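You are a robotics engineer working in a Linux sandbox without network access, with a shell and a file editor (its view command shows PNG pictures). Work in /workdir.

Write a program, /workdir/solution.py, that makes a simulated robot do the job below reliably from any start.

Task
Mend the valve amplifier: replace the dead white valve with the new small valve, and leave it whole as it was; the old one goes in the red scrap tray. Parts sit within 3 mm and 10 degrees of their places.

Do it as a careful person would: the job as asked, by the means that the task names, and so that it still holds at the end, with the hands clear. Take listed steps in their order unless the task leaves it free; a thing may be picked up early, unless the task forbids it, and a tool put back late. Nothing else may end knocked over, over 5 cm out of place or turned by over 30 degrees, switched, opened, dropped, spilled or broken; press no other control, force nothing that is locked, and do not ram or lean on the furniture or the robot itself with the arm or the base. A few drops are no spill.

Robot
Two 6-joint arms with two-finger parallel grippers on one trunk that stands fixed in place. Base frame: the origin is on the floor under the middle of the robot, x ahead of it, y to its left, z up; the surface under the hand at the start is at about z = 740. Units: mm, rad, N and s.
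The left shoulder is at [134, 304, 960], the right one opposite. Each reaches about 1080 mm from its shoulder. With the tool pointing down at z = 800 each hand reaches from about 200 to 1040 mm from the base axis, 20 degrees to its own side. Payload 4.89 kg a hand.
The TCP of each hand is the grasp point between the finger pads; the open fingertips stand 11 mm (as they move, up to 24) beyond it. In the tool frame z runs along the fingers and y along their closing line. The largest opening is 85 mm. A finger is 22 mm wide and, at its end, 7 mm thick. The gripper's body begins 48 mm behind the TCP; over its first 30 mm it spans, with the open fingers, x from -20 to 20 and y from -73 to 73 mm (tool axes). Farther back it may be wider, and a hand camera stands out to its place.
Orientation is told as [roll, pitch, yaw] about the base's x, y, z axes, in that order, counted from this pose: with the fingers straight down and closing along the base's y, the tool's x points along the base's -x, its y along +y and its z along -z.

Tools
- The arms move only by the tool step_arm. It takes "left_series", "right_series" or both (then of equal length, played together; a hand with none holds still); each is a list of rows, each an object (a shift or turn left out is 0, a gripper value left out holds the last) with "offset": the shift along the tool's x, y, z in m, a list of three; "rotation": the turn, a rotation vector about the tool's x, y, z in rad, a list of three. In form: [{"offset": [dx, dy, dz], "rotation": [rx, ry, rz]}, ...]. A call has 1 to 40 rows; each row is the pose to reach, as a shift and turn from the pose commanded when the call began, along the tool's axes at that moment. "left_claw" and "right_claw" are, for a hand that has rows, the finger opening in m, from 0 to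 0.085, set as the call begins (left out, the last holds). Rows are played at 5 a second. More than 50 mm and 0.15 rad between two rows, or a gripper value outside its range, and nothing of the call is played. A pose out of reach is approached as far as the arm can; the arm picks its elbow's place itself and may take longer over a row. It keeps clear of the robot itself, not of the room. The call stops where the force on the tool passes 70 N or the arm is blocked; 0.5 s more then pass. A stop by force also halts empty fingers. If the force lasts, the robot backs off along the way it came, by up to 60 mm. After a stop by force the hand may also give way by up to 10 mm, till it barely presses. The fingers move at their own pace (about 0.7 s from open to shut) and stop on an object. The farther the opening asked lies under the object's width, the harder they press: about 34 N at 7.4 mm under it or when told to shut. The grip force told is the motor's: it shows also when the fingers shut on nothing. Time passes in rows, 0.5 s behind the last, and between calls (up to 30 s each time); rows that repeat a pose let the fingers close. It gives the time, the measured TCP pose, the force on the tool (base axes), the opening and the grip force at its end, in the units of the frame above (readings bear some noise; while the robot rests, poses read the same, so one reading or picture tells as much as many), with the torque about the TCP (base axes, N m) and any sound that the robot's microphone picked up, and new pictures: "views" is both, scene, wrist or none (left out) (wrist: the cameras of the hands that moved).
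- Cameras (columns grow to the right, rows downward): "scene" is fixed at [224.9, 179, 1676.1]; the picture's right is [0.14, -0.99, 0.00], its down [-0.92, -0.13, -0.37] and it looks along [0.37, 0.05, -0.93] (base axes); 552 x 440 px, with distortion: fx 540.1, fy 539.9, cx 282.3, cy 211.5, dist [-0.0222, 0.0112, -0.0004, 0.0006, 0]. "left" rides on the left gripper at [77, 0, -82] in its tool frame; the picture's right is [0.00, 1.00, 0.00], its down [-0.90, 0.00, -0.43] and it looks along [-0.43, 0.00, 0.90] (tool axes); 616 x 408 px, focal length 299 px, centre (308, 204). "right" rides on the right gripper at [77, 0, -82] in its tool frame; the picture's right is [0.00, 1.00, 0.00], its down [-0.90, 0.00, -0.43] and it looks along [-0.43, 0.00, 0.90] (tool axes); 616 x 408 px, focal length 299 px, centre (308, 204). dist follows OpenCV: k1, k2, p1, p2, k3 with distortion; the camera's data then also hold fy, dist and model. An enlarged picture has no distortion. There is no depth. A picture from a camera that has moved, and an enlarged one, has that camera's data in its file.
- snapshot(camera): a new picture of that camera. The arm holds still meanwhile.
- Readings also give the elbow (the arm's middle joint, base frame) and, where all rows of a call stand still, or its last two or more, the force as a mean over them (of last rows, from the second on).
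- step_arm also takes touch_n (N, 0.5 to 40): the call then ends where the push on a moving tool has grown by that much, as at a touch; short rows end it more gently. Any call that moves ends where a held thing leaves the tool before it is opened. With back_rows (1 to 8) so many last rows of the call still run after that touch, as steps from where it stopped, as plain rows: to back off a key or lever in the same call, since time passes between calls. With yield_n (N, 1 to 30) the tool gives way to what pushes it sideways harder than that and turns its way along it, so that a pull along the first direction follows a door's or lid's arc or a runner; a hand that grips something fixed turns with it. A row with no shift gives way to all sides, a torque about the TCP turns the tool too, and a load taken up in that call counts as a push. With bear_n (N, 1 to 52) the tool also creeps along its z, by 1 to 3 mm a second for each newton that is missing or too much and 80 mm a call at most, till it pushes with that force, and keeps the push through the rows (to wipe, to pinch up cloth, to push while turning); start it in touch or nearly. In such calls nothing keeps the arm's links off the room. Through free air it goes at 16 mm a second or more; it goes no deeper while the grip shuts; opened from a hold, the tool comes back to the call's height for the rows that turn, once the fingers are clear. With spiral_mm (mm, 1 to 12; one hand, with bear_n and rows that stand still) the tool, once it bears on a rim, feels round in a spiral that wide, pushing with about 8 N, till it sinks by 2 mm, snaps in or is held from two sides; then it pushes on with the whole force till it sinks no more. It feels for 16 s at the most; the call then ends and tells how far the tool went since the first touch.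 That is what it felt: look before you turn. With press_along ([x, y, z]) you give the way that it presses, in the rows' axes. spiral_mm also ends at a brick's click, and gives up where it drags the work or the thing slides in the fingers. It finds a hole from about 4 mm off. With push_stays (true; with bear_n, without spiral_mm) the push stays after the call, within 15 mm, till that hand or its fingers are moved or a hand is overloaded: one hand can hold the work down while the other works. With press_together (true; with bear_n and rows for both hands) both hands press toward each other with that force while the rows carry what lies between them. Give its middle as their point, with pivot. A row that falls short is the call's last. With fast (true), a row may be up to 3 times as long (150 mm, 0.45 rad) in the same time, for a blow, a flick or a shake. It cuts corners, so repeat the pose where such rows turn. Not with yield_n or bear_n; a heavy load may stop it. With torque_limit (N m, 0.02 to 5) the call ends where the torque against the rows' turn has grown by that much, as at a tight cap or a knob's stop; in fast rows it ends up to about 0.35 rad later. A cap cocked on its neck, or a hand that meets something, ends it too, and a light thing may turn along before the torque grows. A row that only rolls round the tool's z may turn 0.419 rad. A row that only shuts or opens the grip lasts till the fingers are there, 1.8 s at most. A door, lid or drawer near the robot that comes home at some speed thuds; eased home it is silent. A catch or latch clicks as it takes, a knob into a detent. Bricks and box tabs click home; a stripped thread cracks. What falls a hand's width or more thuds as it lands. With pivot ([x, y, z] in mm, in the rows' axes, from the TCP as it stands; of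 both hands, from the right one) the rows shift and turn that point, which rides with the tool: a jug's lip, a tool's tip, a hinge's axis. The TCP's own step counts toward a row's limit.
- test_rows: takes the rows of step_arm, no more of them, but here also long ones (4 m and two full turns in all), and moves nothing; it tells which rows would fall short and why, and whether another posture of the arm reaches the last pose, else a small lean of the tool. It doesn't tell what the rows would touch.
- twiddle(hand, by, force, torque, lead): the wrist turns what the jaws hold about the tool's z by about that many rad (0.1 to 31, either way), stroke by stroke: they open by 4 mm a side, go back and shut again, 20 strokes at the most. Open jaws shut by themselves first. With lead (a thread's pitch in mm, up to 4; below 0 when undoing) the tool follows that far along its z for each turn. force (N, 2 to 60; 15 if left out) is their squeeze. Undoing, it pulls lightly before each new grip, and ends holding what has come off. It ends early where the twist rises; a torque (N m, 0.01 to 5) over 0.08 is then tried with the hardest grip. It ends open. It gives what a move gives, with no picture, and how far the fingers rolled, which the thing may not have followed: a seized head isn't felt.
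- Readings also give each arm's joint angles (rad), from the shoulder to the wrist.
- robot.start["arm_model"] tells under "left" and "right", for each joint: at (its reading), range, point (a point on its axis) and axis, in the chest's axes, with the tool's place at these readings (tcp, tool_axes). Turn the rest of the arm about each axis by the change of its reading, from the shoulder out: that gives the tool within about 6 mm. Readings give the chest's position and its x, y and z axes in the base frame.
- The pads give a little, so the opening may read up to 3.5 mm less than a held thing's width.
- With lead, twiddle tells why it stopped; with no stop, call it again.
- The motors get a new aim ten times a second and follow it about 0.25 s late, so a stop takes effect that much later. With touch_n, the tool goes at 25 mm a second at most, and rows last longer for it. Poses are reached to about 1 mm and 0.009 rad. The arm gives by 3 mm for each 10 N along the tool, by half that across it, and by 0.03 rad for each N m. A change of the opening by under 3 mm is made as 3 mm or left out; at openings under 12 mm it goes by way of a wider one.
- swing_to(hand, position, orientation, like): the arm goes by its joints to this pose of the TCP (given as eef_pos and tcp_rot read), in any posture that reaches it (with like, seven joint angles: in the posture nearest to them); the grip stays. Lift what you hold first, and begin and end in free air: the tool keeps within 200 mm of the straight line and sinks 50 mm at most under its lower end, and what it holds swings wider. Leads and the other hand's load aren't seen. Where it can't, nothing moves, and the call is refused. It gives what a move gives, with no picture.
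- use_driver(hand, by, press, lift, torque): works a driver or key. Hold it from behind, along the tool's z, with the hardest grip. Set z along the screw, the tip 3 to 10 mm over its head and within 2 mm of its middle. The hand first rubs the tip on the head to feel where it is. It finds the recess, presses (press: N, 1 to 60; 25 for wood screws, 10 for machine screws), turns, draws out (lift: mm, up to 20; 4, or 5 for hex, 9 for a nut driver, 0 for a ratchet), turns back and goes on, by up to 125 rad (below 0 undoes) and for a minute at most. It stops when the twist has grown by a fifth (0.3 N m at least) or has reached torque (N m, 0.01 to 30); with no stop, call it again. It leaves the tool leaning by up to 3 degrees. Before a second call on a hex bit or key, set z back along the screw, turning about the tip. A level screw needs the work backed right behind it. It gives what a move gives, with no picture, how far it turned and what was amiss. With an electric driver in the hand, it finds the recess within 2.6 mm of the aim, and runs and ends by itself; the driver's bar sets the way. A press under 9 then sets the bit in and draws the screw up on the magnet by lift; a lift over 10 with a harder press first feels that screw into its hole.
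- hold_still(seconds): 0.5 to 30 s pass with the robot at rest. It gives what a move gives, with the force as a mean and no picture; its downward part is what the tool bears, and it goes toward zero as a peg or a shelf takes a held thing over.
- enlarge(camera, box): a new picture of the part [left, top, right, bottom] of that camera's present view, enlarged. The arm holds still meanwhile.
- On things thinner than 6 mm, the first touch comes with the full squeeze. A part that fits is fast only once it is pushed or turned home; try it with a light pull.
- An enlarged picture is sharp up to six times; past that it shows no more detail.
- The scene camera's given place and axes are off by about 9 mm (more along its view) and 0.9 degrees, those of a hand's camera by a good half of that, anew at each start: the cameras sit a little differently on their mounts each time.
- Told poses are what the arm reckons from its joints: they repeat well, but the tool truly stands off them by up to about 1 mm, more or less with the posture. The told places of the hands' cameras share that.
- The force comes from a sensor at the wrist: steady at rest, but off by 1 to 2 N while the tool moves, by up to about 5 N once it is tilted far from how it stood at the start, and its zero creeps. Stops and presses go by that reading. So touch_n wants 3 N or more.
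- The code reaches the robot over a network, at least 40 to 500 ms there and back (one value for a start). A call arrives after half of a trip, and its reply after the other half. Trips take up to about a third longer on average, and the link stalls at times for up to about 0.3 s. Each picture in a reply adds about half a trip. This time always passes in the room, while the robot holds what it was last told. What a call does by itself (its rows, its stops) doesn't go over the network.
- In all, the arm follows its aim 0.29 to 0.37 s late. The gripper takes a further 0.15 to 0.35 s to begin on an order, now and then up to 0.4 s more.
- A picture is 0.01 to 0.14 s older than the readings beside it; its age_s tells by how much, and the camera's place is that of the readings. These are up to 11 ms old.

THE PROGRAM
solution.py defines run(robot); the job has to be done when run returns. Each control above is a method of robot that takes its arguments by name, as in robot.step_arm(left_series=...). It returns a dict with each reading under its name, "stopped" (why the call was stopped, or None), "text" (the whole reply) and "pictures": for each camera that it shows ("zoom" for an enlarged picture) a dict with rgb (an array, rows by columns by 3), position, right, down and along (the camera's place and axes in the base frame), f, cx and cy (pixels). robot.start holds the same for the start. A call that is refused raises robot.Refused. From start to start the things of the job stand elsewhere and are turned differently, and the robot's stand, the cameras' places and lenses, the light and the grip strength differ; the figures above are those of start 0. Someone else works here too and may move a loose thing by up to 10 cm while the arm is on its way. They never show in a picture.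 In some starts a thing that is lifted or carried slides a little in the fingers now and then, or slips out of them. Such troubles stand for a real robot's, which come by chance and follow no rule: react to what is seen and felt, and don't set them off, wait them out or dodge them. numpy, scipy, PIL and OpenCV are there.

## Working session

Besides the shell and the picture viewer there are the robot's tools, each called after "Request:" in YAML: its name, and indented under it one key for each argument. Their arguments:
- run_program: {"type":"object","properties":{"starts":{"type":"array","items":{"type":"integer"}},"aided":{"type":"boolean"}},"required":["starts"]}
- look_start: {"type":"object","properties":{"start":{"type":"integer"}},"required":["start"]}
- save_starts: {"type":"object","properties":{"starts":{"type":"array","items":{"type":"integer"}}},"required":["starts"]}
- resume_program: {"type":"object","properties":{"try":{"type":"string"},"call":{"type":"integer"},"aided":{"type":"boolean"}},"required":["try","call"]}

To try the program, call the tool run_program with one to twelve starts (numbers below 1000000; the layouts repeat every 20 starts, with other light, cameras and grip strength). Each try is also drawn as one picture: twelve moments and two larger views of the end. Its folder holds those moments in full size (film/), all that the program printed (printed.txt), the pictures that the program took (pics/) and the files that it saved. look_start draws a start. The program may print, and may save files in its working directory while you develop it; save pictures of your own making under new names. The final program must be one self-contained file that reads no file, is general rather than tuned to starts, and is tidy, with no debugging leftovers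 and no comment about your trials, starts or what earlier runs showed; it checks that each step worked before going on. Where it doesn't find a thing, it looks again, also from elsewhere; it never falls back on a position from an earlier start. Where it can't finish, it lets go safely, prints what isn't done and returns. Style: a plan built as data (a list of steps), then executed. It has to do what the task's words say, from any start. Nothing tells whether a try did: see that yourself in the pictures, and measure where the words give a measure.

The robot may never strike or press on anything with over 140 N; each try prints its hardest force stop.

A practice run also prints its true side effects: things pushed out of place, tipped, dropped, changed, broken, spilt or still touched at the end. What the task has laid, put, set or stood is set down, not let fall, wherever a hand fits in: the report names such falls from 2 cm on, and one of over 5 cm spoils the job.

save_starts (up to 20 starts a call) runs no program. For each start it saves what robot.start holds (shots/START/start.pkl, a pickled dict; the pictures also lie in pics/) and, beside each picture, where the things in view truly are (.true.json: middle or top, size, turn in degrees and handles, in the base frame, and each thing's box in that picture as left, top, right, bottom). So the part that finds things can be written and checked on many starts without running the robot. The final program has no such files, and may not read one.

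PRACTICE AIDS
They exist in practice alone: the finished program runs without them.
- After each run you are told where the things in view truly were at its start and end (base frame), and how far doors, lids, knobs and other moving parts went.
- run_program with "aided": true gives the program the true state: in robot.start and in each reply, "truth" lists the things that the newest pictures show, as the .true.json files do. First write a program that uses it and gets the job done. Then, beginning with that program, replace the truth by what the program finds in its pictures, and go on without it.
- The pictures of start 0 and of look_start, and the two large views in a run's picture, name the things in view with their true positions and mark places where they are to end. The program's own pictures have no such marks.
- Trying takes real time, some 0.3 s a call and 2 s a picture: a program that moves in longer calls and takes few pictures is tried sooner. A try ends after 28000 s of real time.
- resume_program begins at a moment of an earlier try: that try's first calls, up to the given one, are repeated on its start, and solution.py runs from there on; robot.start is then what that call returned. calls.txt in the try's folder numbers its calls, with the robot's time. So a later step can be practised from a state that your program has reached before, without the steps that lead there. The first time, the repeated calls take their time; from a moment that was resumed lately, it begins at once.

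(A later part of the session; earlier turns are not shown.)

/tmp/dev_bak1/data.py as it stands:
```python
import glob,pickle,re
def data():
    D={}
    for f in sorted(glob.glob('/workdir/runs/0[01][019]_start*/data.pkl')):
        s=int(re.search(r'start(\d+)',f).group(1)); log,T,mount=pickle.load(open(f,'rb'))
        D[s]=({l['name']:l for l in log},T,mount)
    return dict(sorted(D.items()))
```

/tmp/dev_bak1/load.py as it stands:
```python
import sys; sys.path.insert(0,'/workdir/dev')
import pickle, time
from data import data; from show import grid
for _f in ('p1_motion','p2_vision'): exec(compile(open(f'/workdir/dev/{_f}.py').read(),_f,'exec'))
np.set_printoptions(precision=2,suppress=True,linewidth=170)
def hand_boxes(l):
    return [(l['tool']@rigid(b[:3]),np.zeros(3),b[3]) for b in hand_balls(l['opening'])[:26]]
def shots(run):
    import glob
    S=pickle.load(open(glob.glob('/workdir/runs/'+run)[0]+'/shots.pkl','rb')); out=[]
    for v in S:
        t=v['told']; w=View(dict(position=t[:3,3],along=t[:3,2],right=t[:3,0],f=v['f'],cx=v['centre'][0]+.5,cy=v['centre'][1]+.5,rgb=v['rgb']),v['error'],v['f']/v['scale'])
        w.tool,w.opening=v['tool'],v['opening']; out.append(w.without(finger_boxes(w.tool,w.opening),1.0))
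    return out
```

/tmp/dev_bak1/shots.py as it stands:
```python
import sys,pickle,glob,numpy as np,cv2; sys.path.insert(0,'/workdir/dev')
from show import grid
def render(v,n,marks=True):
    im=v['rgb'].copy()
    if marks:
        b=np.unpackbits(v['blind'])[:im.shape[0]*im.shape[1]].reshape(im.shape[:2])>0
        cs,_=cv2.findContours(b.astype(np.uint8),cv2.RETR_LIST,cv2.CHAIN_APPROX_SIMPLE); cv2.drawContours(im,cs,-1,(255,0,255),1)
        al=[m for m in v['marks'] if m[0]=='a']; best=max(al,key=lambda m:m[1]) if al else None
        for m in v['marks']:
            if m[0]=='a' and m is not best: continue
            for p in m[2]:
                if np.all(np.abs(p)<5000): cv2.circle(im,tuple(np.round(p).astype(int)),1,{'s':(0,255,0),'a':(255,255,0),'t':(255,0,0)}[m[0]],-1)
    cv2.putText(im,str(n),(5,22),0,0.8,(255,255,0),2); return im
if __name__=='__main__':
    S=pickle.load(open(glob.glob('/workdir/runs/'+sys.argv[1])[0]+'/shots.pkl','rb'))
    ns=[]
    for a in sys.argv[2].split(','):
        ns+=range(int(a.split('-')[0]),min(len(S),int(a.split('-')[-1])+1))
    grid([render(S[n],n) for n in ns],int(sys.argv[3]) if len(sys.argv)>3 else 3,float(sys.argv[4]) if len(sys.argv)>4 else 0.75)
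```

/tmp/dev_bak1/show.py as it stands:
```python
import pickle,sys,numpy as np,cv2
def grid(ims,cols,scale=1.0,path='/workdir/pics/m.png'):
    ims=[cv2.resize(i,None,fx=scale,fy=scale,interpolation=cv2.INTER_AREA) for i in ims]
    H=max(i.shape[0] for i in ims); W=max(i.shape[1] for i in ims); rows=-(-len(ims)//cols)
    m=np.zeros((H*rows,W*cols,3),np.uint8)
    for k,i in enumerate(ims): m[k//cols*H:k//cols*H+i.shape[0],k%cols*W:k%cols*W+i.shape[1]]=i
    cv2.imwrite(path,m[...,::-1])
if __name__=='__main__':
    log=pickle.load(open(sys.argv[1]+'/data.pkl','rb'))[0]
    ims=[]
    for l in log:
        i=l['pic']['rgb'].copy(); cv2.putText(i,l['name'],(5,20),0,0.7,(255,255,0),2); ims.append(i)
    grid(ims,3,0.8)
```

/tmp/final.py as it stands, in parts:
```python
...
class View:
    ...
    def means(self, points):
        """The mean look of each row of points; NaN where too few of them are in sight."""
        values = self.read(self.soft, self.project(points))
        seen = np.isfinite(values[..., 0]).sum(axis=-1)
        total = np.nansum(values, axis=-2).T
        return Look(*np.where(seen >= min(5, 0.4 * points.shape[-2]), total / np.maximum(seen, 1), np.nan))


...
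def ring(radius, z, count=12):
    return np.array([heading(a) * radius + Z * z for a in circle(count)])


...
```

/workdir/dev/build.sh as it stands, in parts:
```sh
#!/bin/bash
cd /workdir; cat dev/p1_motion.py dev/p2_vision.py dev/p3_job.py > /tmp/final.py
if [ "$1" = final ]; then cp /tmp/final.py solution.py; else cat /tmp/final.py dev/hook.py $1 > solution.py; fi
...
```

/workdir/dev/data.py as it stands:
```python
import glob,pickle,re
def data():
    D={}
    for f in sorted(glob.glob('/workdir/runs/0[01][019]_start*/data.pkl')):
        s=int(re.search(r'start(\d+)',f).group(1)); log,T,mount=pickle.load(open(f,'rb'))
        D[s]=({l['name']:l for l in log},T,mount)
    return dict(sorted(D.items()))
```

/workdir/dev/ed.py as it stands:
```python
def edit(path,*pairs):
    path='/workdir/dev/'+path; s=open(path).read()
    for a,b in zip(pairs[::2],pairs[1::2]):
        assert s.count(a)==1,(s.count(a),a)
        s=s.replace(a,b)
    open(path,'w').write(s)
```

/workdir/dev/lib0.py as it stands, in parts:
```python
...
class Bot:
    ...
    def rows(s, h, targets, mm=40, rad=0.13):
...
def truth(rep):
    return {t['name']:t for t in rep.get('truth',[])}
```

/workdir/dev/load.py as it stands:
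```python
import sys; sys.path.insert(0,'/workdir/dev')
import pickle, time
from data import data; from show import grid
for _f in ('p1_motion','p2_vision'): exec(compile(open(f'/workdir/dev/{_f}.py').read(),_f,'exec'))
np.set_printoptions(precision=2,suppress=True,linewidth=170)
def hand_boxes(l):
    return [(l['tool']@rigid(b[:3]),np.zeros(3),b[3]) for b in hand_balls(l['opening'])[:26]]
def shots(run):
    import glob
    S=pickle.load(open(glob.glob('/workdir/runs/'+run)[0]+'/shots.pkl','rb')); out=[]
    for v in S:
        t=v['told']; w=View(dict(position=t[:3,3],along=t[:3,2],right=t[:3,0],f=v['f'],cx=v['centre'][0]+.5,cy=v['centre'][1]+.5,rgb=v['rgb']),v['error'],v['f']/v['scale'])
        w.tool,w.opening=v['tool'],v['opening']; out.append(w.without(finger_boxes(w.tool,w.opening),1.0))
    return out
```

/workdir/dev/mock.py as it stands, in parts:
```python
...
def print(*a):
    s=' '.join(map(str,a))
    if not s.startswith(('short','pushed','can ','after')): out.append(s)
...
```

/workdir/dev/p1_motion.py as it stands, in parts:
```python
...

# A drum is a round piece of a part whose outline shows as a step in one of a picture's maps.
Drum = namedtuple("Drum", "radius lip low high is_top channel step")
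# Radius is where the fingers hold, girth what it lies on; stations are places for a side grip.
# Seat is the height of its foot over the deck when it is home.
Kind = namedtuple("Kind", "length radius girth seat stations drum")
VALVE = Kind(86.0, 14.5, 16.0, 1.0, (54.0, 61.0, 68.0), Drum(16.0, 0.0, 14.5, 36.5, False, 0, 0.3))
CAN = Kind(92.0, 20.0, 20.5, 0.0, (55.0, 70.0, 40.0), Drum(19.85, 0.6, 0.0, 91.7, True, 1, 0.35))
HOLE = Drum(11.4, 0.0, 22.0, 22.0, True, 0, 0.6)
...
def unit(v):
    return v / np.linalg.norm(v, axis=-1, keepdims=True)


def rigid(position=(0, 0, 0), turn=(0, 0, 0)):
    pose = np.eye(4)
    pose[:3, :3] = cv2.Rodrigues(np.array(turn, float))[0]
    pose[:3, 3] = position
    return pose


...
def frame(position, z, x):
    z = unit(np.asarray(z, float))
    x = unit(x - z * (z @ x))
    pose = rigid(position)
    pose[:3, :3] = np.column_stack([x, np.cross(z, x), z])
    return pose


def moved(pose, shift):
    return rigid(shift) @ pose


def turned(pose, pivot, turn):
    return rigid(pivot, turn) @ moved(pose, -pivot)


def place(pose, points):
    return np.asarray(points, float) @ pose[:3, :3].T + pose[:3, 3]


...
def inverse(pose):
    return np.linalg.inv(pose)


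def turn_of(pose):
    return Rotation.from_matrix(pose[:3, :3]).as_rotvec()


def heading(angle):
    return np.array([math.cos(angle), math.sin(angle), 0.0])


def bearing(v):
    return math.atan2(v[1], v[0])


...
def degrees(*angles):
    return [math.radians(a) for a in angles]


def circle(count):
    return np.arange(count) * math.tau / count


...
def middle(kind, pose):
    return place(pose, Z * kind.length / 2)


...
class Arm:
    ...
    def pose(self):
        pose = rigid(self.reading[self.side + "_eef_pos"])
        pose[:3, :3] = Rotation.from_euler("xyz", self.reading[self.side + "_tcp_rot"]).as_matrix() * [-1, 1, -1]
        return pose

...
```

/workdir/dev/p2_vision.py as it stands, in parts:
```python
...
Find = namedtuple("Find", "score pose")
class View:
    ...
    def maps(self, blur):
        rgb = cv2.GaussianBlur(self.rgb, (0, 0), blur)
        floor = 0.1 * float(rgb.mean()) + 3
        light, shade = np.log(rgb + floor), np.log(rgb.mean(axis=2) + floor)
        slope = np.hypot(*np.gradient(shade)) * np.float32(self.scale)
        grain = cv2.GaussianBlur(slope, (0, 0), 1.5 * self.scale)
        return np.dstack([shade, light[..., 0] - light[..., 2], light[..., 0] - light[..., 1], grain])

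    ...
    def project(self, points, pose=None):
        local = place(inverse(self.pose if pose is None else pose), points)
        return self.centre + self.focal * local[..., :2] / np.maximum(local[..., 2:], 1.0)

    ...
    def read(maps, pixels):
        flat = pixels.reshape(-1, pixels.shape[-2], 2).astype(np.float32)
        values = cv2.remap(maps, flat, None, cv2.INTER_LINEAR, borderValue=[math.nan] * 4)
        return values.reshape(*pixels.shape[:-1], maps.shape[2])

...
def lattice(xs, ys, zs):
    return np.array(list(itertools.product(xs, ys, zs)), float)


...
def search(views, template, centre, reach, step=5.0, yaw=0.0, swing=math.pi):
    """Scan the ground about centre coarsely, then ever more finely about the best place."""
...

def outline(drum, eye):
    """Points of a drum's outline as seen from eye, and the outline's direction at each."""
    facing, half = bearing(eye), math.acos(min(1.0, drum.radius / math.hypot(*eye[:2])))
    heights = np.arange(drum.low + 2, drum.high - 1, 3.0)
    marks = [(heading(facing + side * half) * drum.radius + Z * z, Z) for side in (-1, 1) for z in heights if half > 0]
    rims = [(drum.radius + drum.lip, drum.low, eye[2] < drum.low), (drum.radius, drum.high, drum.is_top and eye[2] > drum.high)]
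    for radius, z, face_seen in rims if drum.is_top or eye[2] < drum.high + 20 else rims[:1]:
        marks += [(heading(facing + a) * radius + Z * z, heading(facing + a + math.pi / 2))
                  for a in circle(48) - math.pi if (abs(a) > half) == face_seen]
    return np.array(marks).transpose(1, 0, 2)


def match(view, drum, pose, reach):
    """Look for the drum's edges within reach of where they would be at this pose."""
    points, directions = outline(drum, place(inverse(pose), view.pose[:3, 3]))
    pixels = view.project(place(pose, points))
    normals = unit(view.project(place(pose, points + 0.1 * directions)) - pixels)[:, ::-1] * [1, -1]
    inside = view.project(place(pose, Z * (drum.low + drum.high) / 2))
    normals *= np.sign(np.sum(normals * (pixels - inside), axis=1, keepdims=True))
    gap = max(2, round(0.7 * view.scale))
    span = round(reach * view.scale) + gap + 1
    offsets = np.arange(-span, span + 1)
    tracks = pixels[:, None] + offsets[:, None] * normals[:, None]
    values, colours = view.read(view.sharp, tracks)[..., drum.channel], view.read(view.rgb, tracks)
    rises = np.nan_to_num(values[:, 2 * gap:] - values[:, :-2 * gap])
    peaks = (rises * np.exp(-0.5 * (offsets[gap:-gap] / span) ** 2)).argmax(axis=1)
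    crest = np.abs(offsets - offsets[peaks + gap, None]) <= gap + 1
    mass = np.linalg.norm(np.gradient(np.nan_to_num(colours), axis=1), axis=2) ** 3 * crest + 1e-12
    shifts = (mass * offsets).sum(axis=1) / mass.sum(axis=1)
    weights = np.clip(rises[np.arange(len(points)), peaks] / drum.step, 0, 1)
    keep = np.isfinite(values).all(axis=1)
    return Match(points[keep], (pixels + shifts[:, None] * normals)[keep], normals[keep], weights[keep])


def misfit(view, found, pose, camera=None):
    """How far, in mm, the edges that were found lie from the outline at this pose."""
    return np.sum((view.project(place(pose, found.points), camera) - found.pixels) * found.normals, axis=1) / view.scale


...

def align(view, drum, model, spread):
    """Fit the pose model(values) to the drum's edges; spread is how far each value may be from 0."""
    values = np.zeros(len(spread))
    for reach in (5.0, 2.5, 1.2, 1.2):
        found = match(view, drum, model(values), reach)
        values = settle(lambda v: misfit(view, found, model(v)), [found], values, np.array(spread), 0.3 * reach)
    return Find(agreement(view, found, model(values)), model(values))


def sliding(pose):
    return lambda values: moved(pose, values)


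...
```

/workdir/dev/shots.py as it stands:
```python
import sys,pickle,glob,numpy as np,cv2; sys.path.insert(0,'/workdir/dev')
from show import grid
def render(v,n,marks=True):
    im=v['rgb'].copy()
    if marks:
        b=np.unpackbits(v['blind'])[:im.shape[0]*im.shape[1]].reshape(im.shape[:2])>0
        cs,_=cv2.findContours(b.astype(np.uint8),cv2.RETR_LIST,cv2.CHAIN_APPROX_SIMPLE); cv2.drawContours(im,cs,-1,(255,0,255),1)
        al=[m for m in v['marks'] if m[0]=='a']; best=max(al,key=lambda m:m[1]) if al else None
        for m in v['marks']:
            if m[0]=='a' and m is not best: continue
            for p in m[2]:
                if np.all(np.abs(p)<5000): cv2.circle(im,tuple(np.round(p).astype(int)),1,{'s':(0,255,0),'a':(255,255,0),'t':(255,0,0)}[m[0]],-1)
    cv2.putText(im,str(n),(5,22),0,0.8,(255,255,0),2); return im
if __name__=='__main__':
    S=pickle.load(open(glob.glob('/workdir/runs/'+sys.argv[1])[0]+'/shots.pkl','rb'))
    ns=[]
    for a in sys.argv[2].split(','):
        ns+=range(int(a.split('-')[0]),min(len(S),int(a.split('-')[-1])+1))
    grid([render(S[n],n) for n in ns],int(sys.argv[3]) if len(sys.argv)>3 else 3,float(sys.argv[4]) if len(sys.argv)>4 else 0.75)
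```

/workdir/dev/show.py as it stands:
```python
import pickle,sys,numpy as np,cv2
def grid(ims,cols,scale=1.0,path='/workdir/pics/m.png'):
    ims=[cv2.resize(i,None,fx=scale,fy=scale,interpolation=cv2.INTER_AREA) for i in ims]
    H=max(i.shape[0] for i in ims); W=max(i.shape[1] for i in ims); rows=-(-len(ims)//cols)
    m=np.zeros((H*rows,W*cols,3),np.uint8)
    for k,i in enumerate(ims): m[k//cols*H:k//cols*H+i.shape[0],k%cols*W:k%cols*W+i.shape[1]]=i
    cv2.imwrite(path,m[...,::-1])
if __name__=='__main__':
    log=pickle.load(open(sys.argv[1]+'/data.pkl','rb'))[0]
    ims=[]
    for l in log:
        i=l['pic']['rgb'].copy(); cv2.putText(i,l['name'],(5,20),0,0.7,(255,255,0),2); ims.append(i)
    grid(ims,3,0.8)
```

View /workdir/pics/m.png

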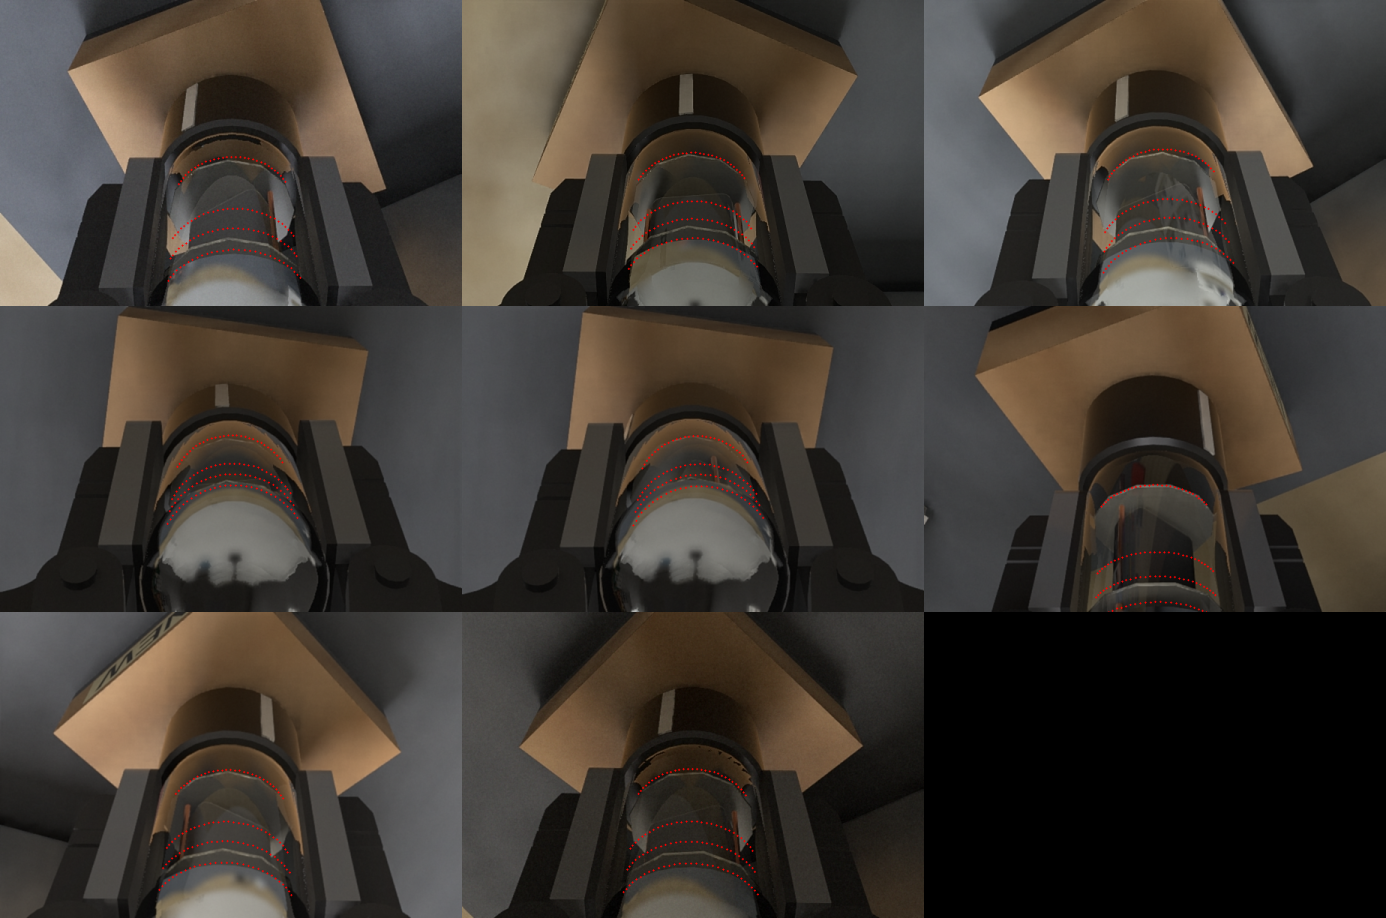

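```bash
cd /workdir; rm -rf /tmp/dev_bak2; cp -r dev /tmp/dev_bak2; cat > /tmp/e1.py <<'E'
import sys; sys.path.insert(0,'/workdir/dev')
from ed import edit
edit('p1_motion.py','''# A drum is a round piece of a part whose outline shows as a step in one of a picture's maps.
Drum = namedtuple("Drum", "radius lip low high is_top channel step")''','''# A drum is a round piece of a part whose outline shows as a step in one of a picture's maps.
# Discs (radius, height) are bright ones above it, whose near edges show through the glass.
Drum = namedtuple("Drum", "radius lip low high is_top channel step discs", defaults=[()])''',
'''VALVE = Kind(86.0, 14.5, 16.0, 1.0, (54.0, 61.0, 68.0), Drum(16.0, 0.0, 14.5, 36.5, False, 0, 0.3))''',
'''VALVE = Kind(86.0, 14.5, 16.0, 1.0, (54.0, 61.0, 68.0),
             Drum(16.0, 0.0, 14.5, 36.5, False, 0, 0.3, ((12.1, 44.3), (12.1, 66.6))))''')
s=open('/workdir/dev/p2_vision.py').read()
a=s.index('def outline('); b=s.index('    gap = max(2, round(0.7')
s=s[:a]+'''def outline(view, drum, pose):
    """Points of a drum's outline, their pixels, and the way across the edge in which the map rises."""
    eye, core = place(inverse(pose), view.pose[:3, 3]), Z * (drum.low + drum.high) / 2
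    facing, half = bearing(eye), math.acos(min(0.9, drum.radius / math.hypot(*eye[:2])))
    marks = [(heading(facing + side * half) * drum.radius + Z * z, Z, core)
             for side in (-1, 1) for z in np.arange(drum.low + 2, drum.high - 1, 3.0)]
    arcs = [(drum.radius + drum.lip, drum.low, eye[2] < drum.low)]
    if drum.is_top or eye[2] < drum.high + 20:
        arcs.append((drum.radius, drum.high, drum.is_top and eye[2] > drum.high))
    for radius, z, face_seen in arcs:
        marks += [(heading(facing + a) * radius + Z * z, heading(facing + a + math.pi / 2), core)
                  for a in circle(48) - math.pi if (abs(a) > half) == face_seen]
    for radius, z in drum.discs:
        marks += [(heading(a) * radius + Z * z, heading(a + math.pi / 2), heading(a) * 2 * radius + Z * z)
                  for a in facing + np.linspace(-0.7, 0.7, 11) if eye[2] > z + 40]
    points, directions, darker = np.array(marks).transpose(1, 0, 2)
    pixels = view.project(place(pose, points))
    normals = unit(view.project(place(pose, points + 0.1 * directions)) - pixels)[:, ::-1] * [1, -1]
    normals *= np.sign(np.sum(normals * (pixels - view.project(place(pose, darker))), axis=1, keepdims=True))
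    return points, pixels, normals


def match(view, drum, pose, reach):
    """Look for the drum's edges within reach of where they would be at this pose."""
    points, pixels, normals = outline(view, drum, pose)
'''+s[b:]
s=s.replace('''def align(view, drum, model, spread):
    """Fit the pose model(values) to the drum's edges; spread is how far each value may be from 0."""
    values = np.zeros(len(spread))
    for reach in (5.0, 2.5, 1.2, 1.2):''','''def align(view, drum, model, spread, reaches=(5.0, 2.5, 1.2, 1.2)):
    """Fit the pose model(values) to the drum's edges; spread is how far each value may be from 0."""
    values = np.zeros(len(spread))
    for reach in reaches:''')
s=s.replace('''def sliding(pose):''','''def slipping(view, drum, tool, pose):
    """Find a held part that was at this pose and may have slid or swung between the pads."""
    shifts = lattice(np.arange(-3, 3.1), [0], np.arange(-24, 10.1))
    axes = np.column_stack([np.cross(tool[:3, 1], pose[:3, 2]), tool[:3, 1], pose[:3, 2]])
    best = Find(-math.inf, None)
    for swing in np.radians(np.arange(-35, 35.1)):
        swung = turned(pose, tool[:3, 3], tool[:3, 1] * swing)
        offsets = shifts @ (rigid(turn=tool[:3, 1] * swing)[:3, :3] @ axes).T
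        points, _, normals = outline(view, drum, swung)
        pixels, gap = view.project(place(swung, points) + offsets[:, None]), 0.6 * view.scale * normals
        rises = (view.read(view.sharp, pixels + gap) - view.read(view.sharp, pixels - gap))[..., drum.channel]
        scores = np.nan_to_num(np.clip(rises / drum.step, -0.3, 1), nan=0.3).mean(axis=1)
        scores -= 0.2 * abs(swing) + np.abs(shifts) @ (0.015, 0, 0.003)
        if scores.max() > best.score:
            best = Find(scores.max(), moved(swung, offsets[scores.argmax()]))
    return best.pose


def in_fingers(tool, pose):
    """A held part's pose as shifted along and across the pads and swung between them."""
    axes = np.column_stack([np.cross(tool[:3, 1], pose[:3, 2]), tool[:3, 1], pose[:3, 2]])
    return lambda values: moved(turned(pose, tool[:3, 3], tool[:3, 1] * values[3]), axes @ values[:3])


def sliding(pose):''')
open('/workdir/dev/p2_vision.py','w').write(s)
E
python /tmp/e1.py
cat > dev/inhand.py <<'E'
exec(open('/workdir/dev/load.py').read())
import re,glob,warnings; warnings.simplefilter('ignore')
def cases(pattern):
    for run in sorted(glob.glob('/workdir/runs/'+pattern)):
        name=run.split('/')[-1]
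        try: S=shots(name)
        except Exception as e: print(name,e); continue
        held=None; truth={}; done=set(); first=None; lastarm=None
        for l in open(run+'/log.txt'):
            m=re.search(r'truth (new|dead|blue).*\[(.*)\] (\S+) (\S+)',l)
            if m: truth[{'blue':'can'}.get(m.group(1),m.group(1))]=(np.array(m.group(2).split(','),float),float(m.group(3)),float(m.group(4)))
            m=re.search(r'held (new|dead|can).* in tool \[([^\]]*)\] z\[([^\]]*)\] x\[([^\]]*)\]',l)
            if m:
                p,z,x=[np.array(m.group(i).split(),float) for i in (2,3,4)]
                if held is None: first=frame(p,z,x); k=0
                held=m.group(1)
            if re.search(r' note (new|dead|can)',l) and held and (' note '+held) in l: held=None
            m=re.search(r'align (\d+) ',l)
            if m and held and int(m.group(1)) not in done:
                n=int(m.group(1)); done.add(n); v=S[n]
                if v.opening<45 and v.scale>3.2 and 'search [%d]'%n not in lastarm:
                    yield name,n,k,held,v,first,truth.get(held); k+=1
            lastarm=l
E
cat > /tmp/z4.py <<'E'
exec(open('/workdir/dev/inhand.py').read())
rng=np.random.default_rng(0)
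for name,n,k,held,v,first,tr in cases(sys.argv[1]):
    if held not in sys.argv[2]: continue
    kind=CAN if held=='can' else VALVE; res=[]
    p0=v.tool@first
    for t in range(4):
        d=np.zeros(4) if t==0 else np.array([rng.uniform(-1,1),0,rng.uniform(-6,15),rng.uniform(-.25,.25)])
        p=in_fingers(v.tool,p0)(d); t0=time.time()
        q=slipping(v,kind.drum,v.tool,p); f=align(v,kind.drum,in_fingers(v.tool,q),(1.5,.4,2,.03),(1.5,1.2,1.2)); res.append(f)
    f=res[0]; rel=inverse(p0)@f.pose
    sw=math.degrees(turn_of(f.pose@inverse(p0))@v.tool[:3,1])
    print(name[1:].replace('_start','_'),n,k,held,'lean %3.0f'%math.degrees(math.asin(np.clip(first[0,2],-1,1))),'%.2f'%f.score,'sw %5.1f'%sw,'foot',np.round(rel[:3,3],1),'| mid-truth',np.round(middle(kind,f.pose)-tr[0]),'tilt %.0f/%.0f'%(math.degrees(math.acos(f.pose[2,2])),tr[2]),'| spread',np.round([np.linalg.norm((r.pose-f.pose)[:3,3]) for r in res[1:]],1),'%.1fs'%(time.time()-t0))
E
python /tmp/z4.py '016_start[14]' new
```

```text
16_1 22 0 new lean -54 0.79 sw   9.0 foot [ 4.6  0.2 -0.4] | mid-truth [-0. -1. -2.] tilt 99/92 | spread [ 0.1 16.4  0.2] 0.2s
16_1 23 1 new lean -54 0.98 sw   9.8 foot [4.6 0.1 0.9] | mid-truth [ 1. -1. -2.] tilt 100/92 | spread [0.1 0.3 0.3] 0.1s
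16_1 26 0 new lean -50 0.86 sw   0.2 foot [1.1 0.  0.7] | mid-truth [ 1. -1.  1.] tilt 90/92 | spread [1.3 1.5 0.6] 0.2s
16_1 28 1 new lean -50 0.97 sw  -1.7 foot [-1.4  0.6  1.1] | mid-truth [ 0. -0.  2.] tilt 2/2 | spread [0.5 0.4 0.5] 0.1s
16_1 34 0 new lean   0 0.90 sw  -0.2 foot [-0.7 -0.4  0.7] | mid-truth [ 0. -1.  1.] tilt 0/0 | spread [2.2 2.4 1.6] 0.1s
16_1 35 1 new lean   0 0.91 sw  -0.3 foot [-0.9  0.3  0.8] | mid-truth [0. 0. 0.] tilt 0/0 | spread [1.  1.6 2.4] 0.2s
16_1 36 2 new lean   0 0.90 sw  -0.0 foot [-1.4 -0.   0.1] | mid-truth [ 1. -1.  1.] tilt 0/0 | spread [2.7 0.6 2.7] 0.1s
16_1 37 3 new lean   0 0.90 sw  -0.9 foot [-0.5 -0.2  1.9] | mid-truth [0. 0. 2.] tilt 2/1 | spread [1.5 0.6 1.4] 0.1s
16_4 22 0 new lean -64 0.92 sw   1.1 foot [ 1.1 -0.4  0.4] | mid-truth [-1. -0.  0.] tilt 91/92 | spread [2.2 0.1 0.2] 0.3s
16_4 24 1 new lean -64 0.94 sw   0.3 foot [1.1 0.4 1.4] | mid-truth [-1. -1.  1.] tilt 0/2 | spread [0.1 0.2 0.4] 0.2s
16_4 30 0 new lean  16 0.54 sw  -8.6 foot [-8.   0.2  9. ] | mid-truth [-1. -2.  9.] tilt 9/0 | spread [11.8  8.4  8.9] 0.2s
16_4 31 1 new lean  16 0.97 sw  -0.0 foot [-0.9  0.2  0.1] | mid-truth [ 0. -0. -0.] tilt 0/0 | spread [0.7 5.7 1.4] 0.2s
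16_4 32 2 new lean  16 0.92 sw   0.1 foot [-0.8  0.4 -1.5] | mid-truth [-0. -0. -1.] tilt 16/16 | spread [1.6 0.9 1.2] 0.2s
16_4 33 3 new lean  16 0.90 sw   0.6 foot [-1.4  0.3 -3.8] | mid-truth [ 1. -1. -4.] tilt 12/11 | spread [ 1.4  0.  21.4] 0.2s
16_4 35 4 new lean  16 0.81 sw -14.5 foot [-16.5   0.3 -22.1] | mid-truth [  0.  -1. -24.] tilt 3/10 | spread [26.   6.1 24.2] 0.1s
16_4 44 0 new lean  16 0.59 sw  -5.1 foot [ -7.4   0.3 -23.3] | mid-truth [ -0.  -4. -23.] tilt 5/0 | spread [40.1 28.9 37.5] 0.1s
16_4 45 1 new lean  16 0.99 sw  -0.2 foot [-0.2  0.1  1.4] | mid-truth [ 0. -0.  2.] tilt 0/1 | spread [ 9.5  0.3 21.4] 0.1s
16_4 47 2 new lean  16 0.66 sw   0.6 foot [ -2.7   0.1 -13.5] | mid-truth [  1.  -2. -13.] tilt 2/1 | spread [ 1.8  1.2 13.5] 0.2s
16_4 48 3 new lean  16 0.91 sw   0.5 foot [-1.3  0.2 -3.7] | mid-truth [ 0.  0. -1.] tilt 2/2 | spread [4.8 0.5 0.4] 0.1s
16_4 50 4 new lean  16 0.64 sw  -0.1 foot [-0.3  0.4  0.9] | mid-truth [-0.  0.  3.] tilt 3/4 | spread [5.5 4.8 0.6] 0.1s
16_4 55 0 new lean -16 0.92 sw  -0.0 foot [-0.4 -0.1  0.1] | mid-truth [1. 0. 0.] tilt 0/0 | spread [0.7 1.  0.1] 0.1s
16_4 56 1 new lean -16 0.99 sw  -0.4 foot [0.3 0.3 0.7] | mid-truth [-1. -0.  1.] tilt 0/0 | spread [0.8 1.8 1.5] 0.1s
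16_4 57 2 new lean -16 0.97 sw  -0.1 foot [0.2 0.2 0.3] | mid-truth [-0. -1.  1.] tilt 1/1 | spread [1.  0.4 0.4] 0.1s
16_4 58 3 new lean -16 0.95 sw  -0.1 foot [0.2 0.3 0.4] | mid-truth [-0.  0.  1.] tilt 1/1 | spread [0.9 0.2 0.1] 0.2s
```

```bash
cd /workdir; grep -n "align 2[23] \|held new" runs/016_start1/log.txt | head -8 | cut -c1-140; python dev/shots.py 016_start1 22,23,26 3 0.75
```

```text
161:[ 60 122.0]  held new valve in tool [ 44.    0.  -17.8] z[-81   0  59] x[-59   0 -81]
162:[ 61 122.0]   align 22 0.66 [739.8 448.4 754.3] z[83 56  0] x[  0   0 100]
163:[ 61 122.0]  held new valve in tool [ 42.3  -0.1 -14.6] z[-81   0  58] x[-58   0 -81]
169:[ 64 132.5]   align 23 1.00 [652.5 289.5 796.5] z[ 50 -86 -15] x[  7 -13  99]
170:[ 64 132.5]   align 23 0.89 [654.1 286.8 792.1] z[ 50 -86  -4] x[  2  -4 100]
171:[ 64 132.5]   align 23 0.86 [654.6 286.  791.1] z[ 50 -87  -2] x[  1  -2 100]
172:[ 64 132.5]   align 23 0.91 [653.8 287.3 792.7] z[ 50 -86  -6] x[  3  -5 100]
173:[ 64 132.5]   align 23 0.94 [653.5 287.8 793.4] z[ 50 -86  -7] x[  3  -6 100]
```

View /workdir/pics/m.png

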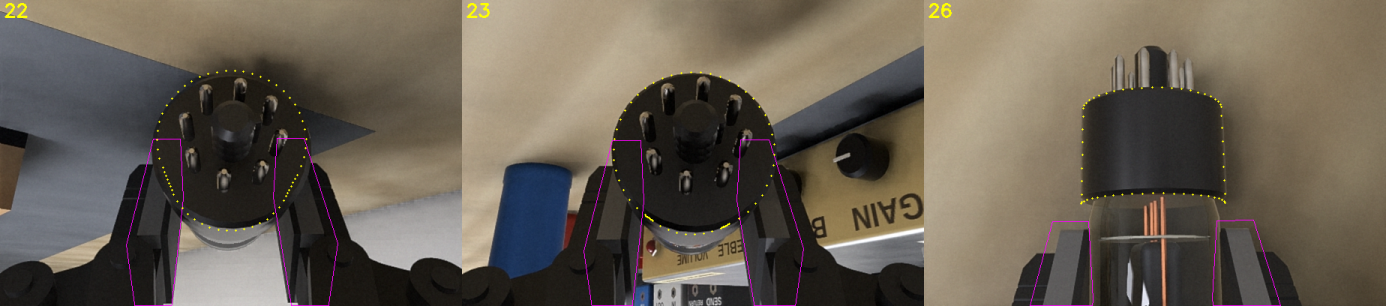

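```bash
cd /workdir; cat > /tmp/e2.py <<'E'
import sys; sys.path.insert(0,'/workdir/dev')
from ed import edit
edit('p1_motion.py','''# Discs (radius, height) are bright ones above it, whose near edges show through the glass.
Drum = namedtuple("Drum", "radius lip low high is_top channel step discs", defaults=[()])''','''# Ledges are more edges that show from above: radius, height, and 1 if lighter outside, else -1.
Drum = namedtuple("Drum", "radius lip low high is_top channel step ledges", defaults=[()])''',
'''VALVE = Kind(86.0, 14.5, 16.0, 1.0, (54.0, 61.0, 68.0),
             Drum(16.0, 0.0, 14.5, 36.5, False, 0, 0.3, ((12.1, 44.3), (12.1, 66.6))))''',
'''COLLAR_AND_MICAS = ((16.5, 38.0, 1), (13.75, 37.0, -1), (12.1, 44.3, -1), (12.1, 66.6, -1))
VALVE = Kind(86.0, 14.5, 16.0, 1.0, (54.0, 61.0, 68.0), Drum(16.0, 0.0, 14.5, 36.5, False, 0, 0.3, COLLAR_AND_MICAS))''')
edit('p2_vision.py','''    for radius, z in drum.discs:
        marks += [(heading(a) * radius + Z * z, heading(a + math.pi / 2), heading(a) * 2 * radius + Z * z)
                  for a in facing + np.linspace(-0.7, 0.7, 11) if eye[2] > z + 40]''','''    for radius, z, lighter in drum.ledges:
        marks += [(heading(a) * radius + Z * z, heading(a + math.pi / 2), heading(a) * (radius - lighter) + Z * z)
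                  for a in facing + np.linspace(-0.7, 0.7, 9) if eye[2] > z + 40]''')
E
python /tmp/e2.py
cat > /tmp/z5.py <<'E'
exec(open('/workdir/dev/inhand.py').read())
# per-ledge residuals on pictures over the socket, with the pose from the base's outline alone
R={i:[] for i in range(4)}
for name,n,k,held,v,first,tr in cases('01[2-6]_*'):
    if held!='new' or first[2,2]>-0.9 or k==0: continue
    p0=v.tool@first
    q=slipping(v,VALVE.drum,v.tool,p0); f=align(v,VALVE.drum,in_fingers(v.tool,q),(1.5,.4,2,.03),(1.5,1.2,1.2))
    m=match(v,VALVE.drum,f.pose,1.0); e=misfit(v,m,f.pose); out=[]
    for r,z,s in ((16,14.5,1),)+COLLAR_AND_MICAS:
        sel=np.abs(m.points[:,2]-z)<0.01; out.append('%5.2f(%.1f)'%(s*np.median(e[sel]),m.weights[sel].mean()))
    rel=inverse(p0)@f.pose
    print(name[1:].replace('_start','_'),n,'lean %3.0f %.2f'%(math.degrees(math.asin(first[0,2])),f.score),*out,'sw %.1f'%math.degrees(turn_of(f.pose@inverse(p0))@v.tool[:3,1]),np.round(rel[:3,3],1),np.round(middle(VALVE,f.pose)-tr[0]),tr[2])
E
python /tmp/z5.py
```

```text
14_0 28 lean   4 0.87 -0.02(1.0)  0.64(0.8)  0.01(1.0)  0.03(1.0) -0.06(1.0) sw 0.1 [-0.8 -0.3  0.6] [ 1. -0.  1.] 0.0
14_0 29 lean   4 0.82 -0.03(1.0)  0.61(0.7) -0.01(1.0)  0.05(1.0) -0.03(1.0) sw -0.1 [-0.3 -0.3  1.5] [ 0. -0.  2.] 0.0
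15_3 28 lean   0 0.90 -0.04(1.0)  0.55(0.8) -0.05(1.0) -0.01(1.0) -0.03(1.0) sw 0.3 [-0.3 -0.1 -4.2] [ 0.  0. -1.] 0.0
15_3 29 lean   0 0.90 -0.01(1.0)  0.48(0.8)  0.02(1.0) -0.00(1.0) -0.01(1.0) sw -0.4 [ 0.   0.  -2.3] [-1.  0.  1.] 1.0
16_1 35 lean   0 0.83 -0.02(1.0)  0.42(0.8) -0.08(0.9)  0.00(1.0) -0.07(0.9) sw -0.1 [-1.   0.3  0.6] [0. 0. 0.] 0.0
16_1 36 lean   0 0.92  0.00(1.0)  0.33(1.0) -0.20(1.0) -0.07(1.0) -0.03(0.8) sw 0.2 [-1.5  0.  -0.4] [ 1. -1.  0.] 0.0
16_1 37 lean   0 0.92 -0.02(1.0)  0.39(1.0) -0.17(1.0)  0.03(1.0) -0.21(0.7) sw -0.3 [-1.  -0.1  0.5] [ 1. -0.  1.] 1.0
16_15 35 lean   0 0.88 -0.06(1.0)  0.51(0.8)  0.12(1.0) -0.08(1.0) -0.04(1.0) sw 0.2 [-0.7  0.2  0.5] [ 1. -1.  1.] 0.0
16_15 36 lean   0 0.87 -0.03(1.0)  0.48(0.8)  0.01(1.0) -0.06(1.0) -0.01(1.0) sw 0.1 [-0.5 -0.   0.9] [ 1. -0.  1.] 1.0
16_15 37 lean   0 0.88 -0.07(1.0)  0.49(0.8)  0.09(1.0) -0.05(1.0) -0.10(1.0) sw 0.1 [-0.6  0.   0.9] [ 1. -1.  1.] 1.0
16_18 35 lean   0 0.87 -0.04(1.0)  0.42(0.7)  0.09(1.0) -0.06(1.0) -0.05(0.9) sw 0.5 [-0.1  0.1 -0.3] [ 0. -0. -1.] 1.0
16_18 36 lean   0 0.93 -0.01(1.0)  0.33(0.9)  0.03(1.0) -0.11(1.0) -0.05(0.9) sw 0.4 [-0.2  0.2 -0.3] [-0. -0. -0.] 2.0
16_4 31 lean  16 0.97 -0.03(0.9) -0.28(0.9)  0.16(1.0)  0.06(1.0) -0.04(1.0) sw -0.1 [-0.8  0.1  0.5] [ 0. -0.  0.] 0.0
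16_4 32 lean  16 0.90 -0.03(0.9) -0.27(1.0)  0.12(1.0) -0.00(1.0)  0.02(1.0) sw 0.1 [-0.8  0.3 -1.4] [-0. -0. -1.] 16.0
16_4 33 lean  16 0.91 -0.05(0.9) -0.34(1.0)  0.14(1.0)  0.00(1.0)  0.01(1.0) sw 0.5 [-1.4  0.2 -3.5] [ 1. -1. -3.] 11.0
16_4 35 lean  16 0.77 -0.02(0.9)  0.13(1.0)  0.25(1.0) -1.74(1.0)  0.01(1.0) sw -0.7 [-1.8  0.2 -2.8] [-0. -1. -3.] 10.0
16_4 45 lean  16 0.98 -0.01(1.0) -0.24(1.0)  0.15(1.0)  0.11(1.0) -0.00(1.0) sw -0.3 [-0.2  0.1  1.7] [ 0. -0.  2.] 1.0
16_4 47 lean  16 0.56 -0.09(1.0)  1.14(1.0)  0.23(0.9)  0.04(0.5) -0.14(1.0) sw -0.1 [-0.4  0.3  1.8] [-0. -0.  2.] 1.0
16_4 48 lean  16 0.94 -0.01(1.0) -0.38(0.9)  0.16(1.0)  0.02(1.0) -0.03(1.0) sw 0.5 [-1.3  0.2 -3.5] [ 0.  0. -1.] 2.0
16_4 50 lean  16 0.61 -0.17(1.0)  1.06(1.0)  0.38(0.9)  0.05(0.6) -0.11(1.0) sw 0.7 [-1.3  0.2 -4. ] [ 1. -1. -2.] 4.0
16_4 56 lean -16 0.96  0.13(1.0) -0.20(1.0) -0.32(0.9) -0.05(1.0)  0.08(1.0) sw 0.1 [0.2 0.2 0.1] [-0.  0.  0.] 0.0
16_4 57 lean -16 0.93  0.07(1.0) -0.15(1.0) -0.21(0.9) -0.02(1.0) -0.01(1.0) sw -0.1 [0.3 0.3 0.4] [-1. -1.  1.] 1.0
16_4 58 lean -16 0.91  0.09(0.9) -0.12(1.0) -0.20(0.9) -0.00(1.0) -0.01(1.0) sw -0.1 [0.3 0.3 0.4] [-0.  0.  1.] 1.0
16_5 35 lean   0 0.82 -0.03(1.0)  0.52(0.7)  0.07(0.9)  0.02(1.0) -0.19(0.9) sw -0.5 [-0.5  0.1  0.5] [-0.  0.  2.] 0.0
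16_5 36 lean   0 0.80 -0.04(1.0)  0.39(0.7)  0.26(1.0) -0.02(1.0) -0.07(1.0) sw 0.2 [-0.5  0.2 -3. ] [1. 1. 0.] 1.0
16_5 37 lean   0 0.87 -0.01(1.0)  0.46(0.7)  0.04(1.0)  0.03(1.0)  0.05(1.0) sw -0.6 [-0.4  0.3 -1.6] [0. 0. 2.] 1.0
16_8 31 lean   0 0.86 -0.02(1.0)  0.61(0.8) -0.05(1.0)  0.11(1.0) -0.02(0.9) sw -0.1 [-0.7  0.   0.7] [-0. -1.  1.] 0.0
16_8 32 lean   0 0.88 -0.05(1.0)  0.48(0.9) -0.09(1.0)  0.05(1.0)  0.04(0.8) sw 0.4 [-1.1 -0.1 -0.2] [ 0. -1. -1.] 0.0
16_8 33 lean   0 0.84 -0.01(1.0)  0.39(0.8) -0.07(1.0)  0.06(1.0) -0.04(0.8) sw -0.4 [-1.2 -0.   1.6] [-0. -0.  1.] 0.0
```

```bash
cd /workdir; cat > /tmp/z6.py <<'E'
exec(open('/workdir/dev/inhand.py').read())
rng=np.random.default_rng(0); from collections import defaultdict
st=defaultdict(list)
for name,n,k,held,v,first,tr in cases('01[2-6]_*'):
    if k==0 or tr is None or (held=='can' and tr[2]>150): continue
    kind=CAN if held=='can' else VALVE; res=[]
    p0=v.tool@first; lean=math.degrees(math.asin(np.clip(first[0,2],-1,1)))
    for t in range(4):
        d=np.zeros(4) if t==0 else np.array([rng.uniform(-1,1),0,rng.uniform(-5,12),rng.uniform(-.2,.2)])
        q=slipping(v,kind.drum,v.tool,in_fingers(v.tool,p0)(d)); f=align(v,kind.drum,in_fingers(v.tool,q),(1.5,.4,2,.03),(1.5,1.2,1.2)); res.append(f)
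    f=res[0]; e=middle(kind,f.pose)-tr[0]; dt=math.degrees(math.acos(f.pose[2,2]))-tr[2]
    sp=[(inverse(f.pose)@r.pose)[:3,3] for r in res[1:]]
    key=(held,'top' if first[2,2]<-0.9 else 'side'); st[key].append((f.score,np.abs(e).max(),max(np.hypot(*s[:2]) for s in sp),max(abs(s[2]) for s in sp)))
    if f.score<0.7 or np.abs(e).max()>2.6 or abs(dt)>2.5 or st[key][-1][2]>1.2 or st[key][-1][3]>4:
        print(name,n,k,key,'lean %.0f %.2f'%(lean,f.score),np.round(e),'dt %.0f'%dt,'spread %.1f %.1f'%st[key][-1][2:])
for k,a in st.items(): print(k,len(a),np.percentile(a,[10,50,90],axis=0).T.round(2).tolist())
E
python /tmp/z6.py; cat > /tmp/z7.py <<'E'
exec(open('/workdir/dev/load.py').read())
import re,glob,warnings; warnings.simplefilter('ignore'); rng=np.random.default_rng(1)
plain=VALVE.drum._replace(ledges=()); rows=[]
for run in sorted(glob.glob('/workdir/runs/01[56]_*')):
    name=run.split('/')[-1]; S=shots(name); done=set()
    for l in open(run+'/log.txt'):
        a=re.search(r'align (\d+) ([\d.]+) \[([^\]]*)\] z\[ *0 +0 100\]',l)
        if not a or a.group(1) in done: continue
        v=S[int(a.group(1))]; p=np.array(a.group(3).split(),float)
        if v.opening<35 or not(abs(p[2]-748)<1 or (abs(p[2]-796.5)<2 and v.scale>5)) or float(a.group(2))<0.45: continue
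        done.add(a.group(1)); r=[]
        for drum in (plain,VALVE.drum):
            fs=[align(v,drum,sliding(rigid(p+np.r_[np.random.default_rng(t).uniform(-3,3,2),0])),(3,3,.5)) for t in range(4)]
            r+=[min(f.score for f in fs),max(np.linalg.norm(f.pose[:2,3]-p[:2]) for f in fs)]
        rows.append(r)
        if r[2]<0.7 or r[3]>0.7: print(name,a.group(1),p,np.round(r,2))
print(len(rows),np.percentile(rows,[10,50,90],axis=0).round(2))
E
python /tmp/z7.py
```

```text
015_start1 21 1 ('new', 'side') lean -54 0.83 [ 1.  0. -2.] dt 7 spread 15.6 11.9
015_start15 24 1 ('new', 'side') lean -78 0.82 [ 1. -1.  1.] dt -3 spread 0.1 0.2
015_start15 28 1 ('new', 'side') lean -90 0.80 [ 1. -0.  1.] dt -3 spread 0.1 0.3
015_start3 22 1 ('new', 'side') lean -63 0.86 [-2.  0. -0.] dt -3 spread 0.2 0.5
015_start4 22 1 ('new', 'side') lean -63 0.88 [-2. -1.  1.] dt -4 spread 0.3 0.2
016_start1 23 1 ('new', 'side') lean -54 0.98 [ 1. -1. -2.] dt 8 spread 0.3 0.2
016_start15 23 1 ('new', 'side') lean -66 0.86 [0. 0. 1.] dt -0 spread 1.5 0.1
016_start18 23 1 ('new', 'side') lean -90 0.85 [-1. -0.  1.] dt -3 spread 0.1 0.2
016_start18 28 1 ('new', 'side') lean -43 0.71 [-2. -1.  1.] dt 5 spread 0.2 0.8
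016_start4 17 1 ('dead', 'side') lean -50 0.95 [-1. -0.  2.] dt -1 spread 1.5 0.1
016_start4 31 1 ('new', 'top') lean 16 0.97 [ 0. -0.  0.] dt 0 spread 6.9 10.1
016_start4 33 3 ('new', 'top') lean 16 0.91 [ 1. -1. -3.] dt 1 spread 0.3 1.4
016_start4 35 4 ('new', 'top') lean 16 0.77 [-0. -1. -3.] dt 0 spread 14.1 18.0
016_start4 47 2 ('new', 'top') lean 16 0.56 [-0. -0.  2.] dt 0 spread 15.5 12.7
016_start4 50 4 ('new', 'top') lean 16 0.61 [ 1. -1. -2.] dt 0 spread 14.9 7.8
('dead', 'side') 13 [[0.87, 0.91, 0.95], [0.78, 1.24, 1.82], [0.1, 0.26, 0.78], [0.13, 0.4, 0.57]]
('new', 'side') 18 [[0.81, 0.89, 0.97], [0.9, 1.52, 2.35], [0.14, 0.28, 1.25], [0.16, 0.35, 0.62]]
('new', 'top') 29 [[0.79, 0.88, 0.95], [0.43, 1.17, 2.2], [0.28, 0.47, 8.37], [1.08, 1.94, 8.29]]
015_start3 25 [631.7 497.6 748. ] [0.31 6.18 0.65 0.05]
015_start3 26 [631.5 497.9 747.9] [0.53 0.08 0.66 0.05]
015_start4 25 [781.7 441.2 748.2] [0.64 0.06 0.58 3.34]
015_start4 27 [784.5 440.5 748.2] [0.48 0.17 0.59 3.39]
015_start4 31 [781.7 440.8 748.2] [0.64 0.16 0.62 3.47]
015_start4 33 [784.4 440.7 748.2] [0.48 0.21 0.61 3.22]
015_start4 37 [781.8 441.  748.2] [0.67 0.12 0.61 3.48]
015_start4 39 [784.7 440.8 748.2] [0.45 0.21 0.59 3.33]
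016_start1 29 [835.6 392.2 748.4] [1.   0.73 0.73 0.84]
016_start1 31 [836.1 392.3 748.2] [1.   0.82 0.79 0.71]
016_start1 33 [834.5 391.8 748. ] [0.68 0.05 0.67 0.13]
016_start15 29 [567.4 406.7 748.5] [0.97 0.75 0.73 0.7 ]
016_start15 33 [567. 406. 748.] [0.68 0.05 0.68 0.09]
016_start18 33 [575.2 394.7 748. ] [0.25 5.28 0.69 0.08]
016_start4 29 [783.9 443.  748.2] [0.52 0.1  0.53 1.83]
016_start4 43 [783.5 442.9 748.2] [0.48 0.07 0.54 1.84]
016_start5 29 [757.4 396.9 748.4] [1.   0.81 0.73 0.86]
016_start8 29 [860.2 392.8 747.9] [0.31 5.83 0.63 0.12]
81 [[0.53 0.04 0.63 0.04]
 [0.97 0.08 0.88 0.1 ]
 [1.   0.42 0.92 0.86]]
```

```bash
cd /workdir; sed -i 's/v.opening<45 and v.scale>3.2 and/v.opening<45 and/' dev/inhand.py; sed -i "s/    if k==0 or tr is None/    if held!='can' or k==0 or tr is None/" /tmp/z6.py; python /tmp/z6.py; cat > /tmp/z8.py <<'E'
exec(open('/workdir/dev/load.py').read())
import re,glob,warnings; warnings.simplefilter('ignore')
for run in sorted(glob.glob('/workdir/runs/01[2-6]_*')):
    name=run.split('/')[-1]; S=shots(name); done=set()
    for l in open(run+'/log.txt'):
        a=re.search(r'align (\d+) ([\d.]+) \[([^\]]*)\] z\[ *0 +0 100\]',l)
        if not a or a.group(1) in done: continue
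        v=S[int(a.group(1))]; p=np.array(a.group(3).split(),float)
        if v.opening<50 or abs(p[2]-740)>2.5 or v.tool[2,2]>-0.9 or v.tool[2,3]<850 or v.tool[2,3]>875: continue
        done.add(a.group(1))
        print(name,a.group(1),a.group(2),np.round([v.means(p+ring(r,92,24)[None]).shade[0] for r in (8,12,13,14,15,16,17,18,19,20,23)],2))
E
python /tmp/z8.py
```

```text
016_start4 63 2 ('can', 'top') lean 0 0.88 [ 0. -1. -4.] dt 2 spread 1.5 4.3
016_start8 11 1 ('can', 'top') lean 0 1.00 [-0. -0. -0.] dt 1 spread 2.3 6.5
016_start8 37 1 ('can', 'top') lean 0 0.95 [ 0.  0. -1.] dt -0 spread 1.7 5.0
('can', 'top') 26 [[0.9, 1.0, 1.0], [0.68, 1.07, 1.4], [0.04, 0.1, 1.28], [0.18, 0.51, 3.75]]
014_start0 30 0.88 [3.68 3.63 3.87 4.2  4.44 4.51 4.51 4.47 4.44 4.56 4.59]
015_start3 30 0.88 [3.43 3.38 3.62 3.94 4.19 4.26 4.25 4.21 4.18 4.35 4.42]
016_start1 19 1.00 [4.3  4.42 4.42 4.43 4.52 4.65 4.67 4.67 4.64 4.53 4.37]
016_start1 39 0.90 [3.64 3.58 3.84 4.2  4.46 4.53 4.52 4.48 4.47 4.57 4.59]
016_start1 47 0.39 [3.63 3.5  3.47 3.43 3.4  3.36 3.42 3.75 4.21 4.51 4.77]
016_start15 12 0.89 [3.66 3.63 3.83 4.13 4.35 4.4  4.39 4.34 4.33 4.47 4.55]
016_start15 19 1.00 [4.14 4.38 4.45 4.54 4.66 4.68 4.67 4.65 4.64 4.64 4.4 ]
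016_start15 39 0.88 [3.47 3.42 3.65 3.95 4.21 4.29 4.28 4.24 4.22 4.33 4.39]
016_start18 12 0.89 [3.85 3.82 4.02 4.31 4.54 4.6  4.58 4.54 4.52 4.64 4.7 ]
016_start18 38 0.88 [3.78 3.71 3.94 4.26 4.52 4.59 4.58 4.54 4.51 4.58 4.61]
016_start4 12 0.90 [3.53 3.47 3.71 4.05 4.29 4.36 4.36 4.33 4.31 4.42 4.46]
016_start4 19 1.00 [4.5  4.42 4.39 4.34 4.29 4.24 4.21 4.22 4.21 4.2  4.36]
016_start4 60 0.91 [3.46 3.4  3.64 3.98 4.23 4.31 4.31 4.28 4.25 4.35 4.4 ]
016_start5 12 0.88 [3.73 3.73 3.96 4.22 4.44 4.51 4.5  4.45 4.42 4.57 4.66]
016_start5 39 0.89 [3.59 3.55 3.81 4.16 4.41 4.48 4.48 4.43 4.4  4.48 4.53]
016_start8 12 0.90 [3.26 3.22 3.48 3.85 4.11 4.17 4.16 4.11 4.08 4.21 4.25]
016_start8 35 0.91 [3.3  3.26 3.53 3.87 4.15 4.23 4.22 4.18 4.14 4.25 4.28]
```

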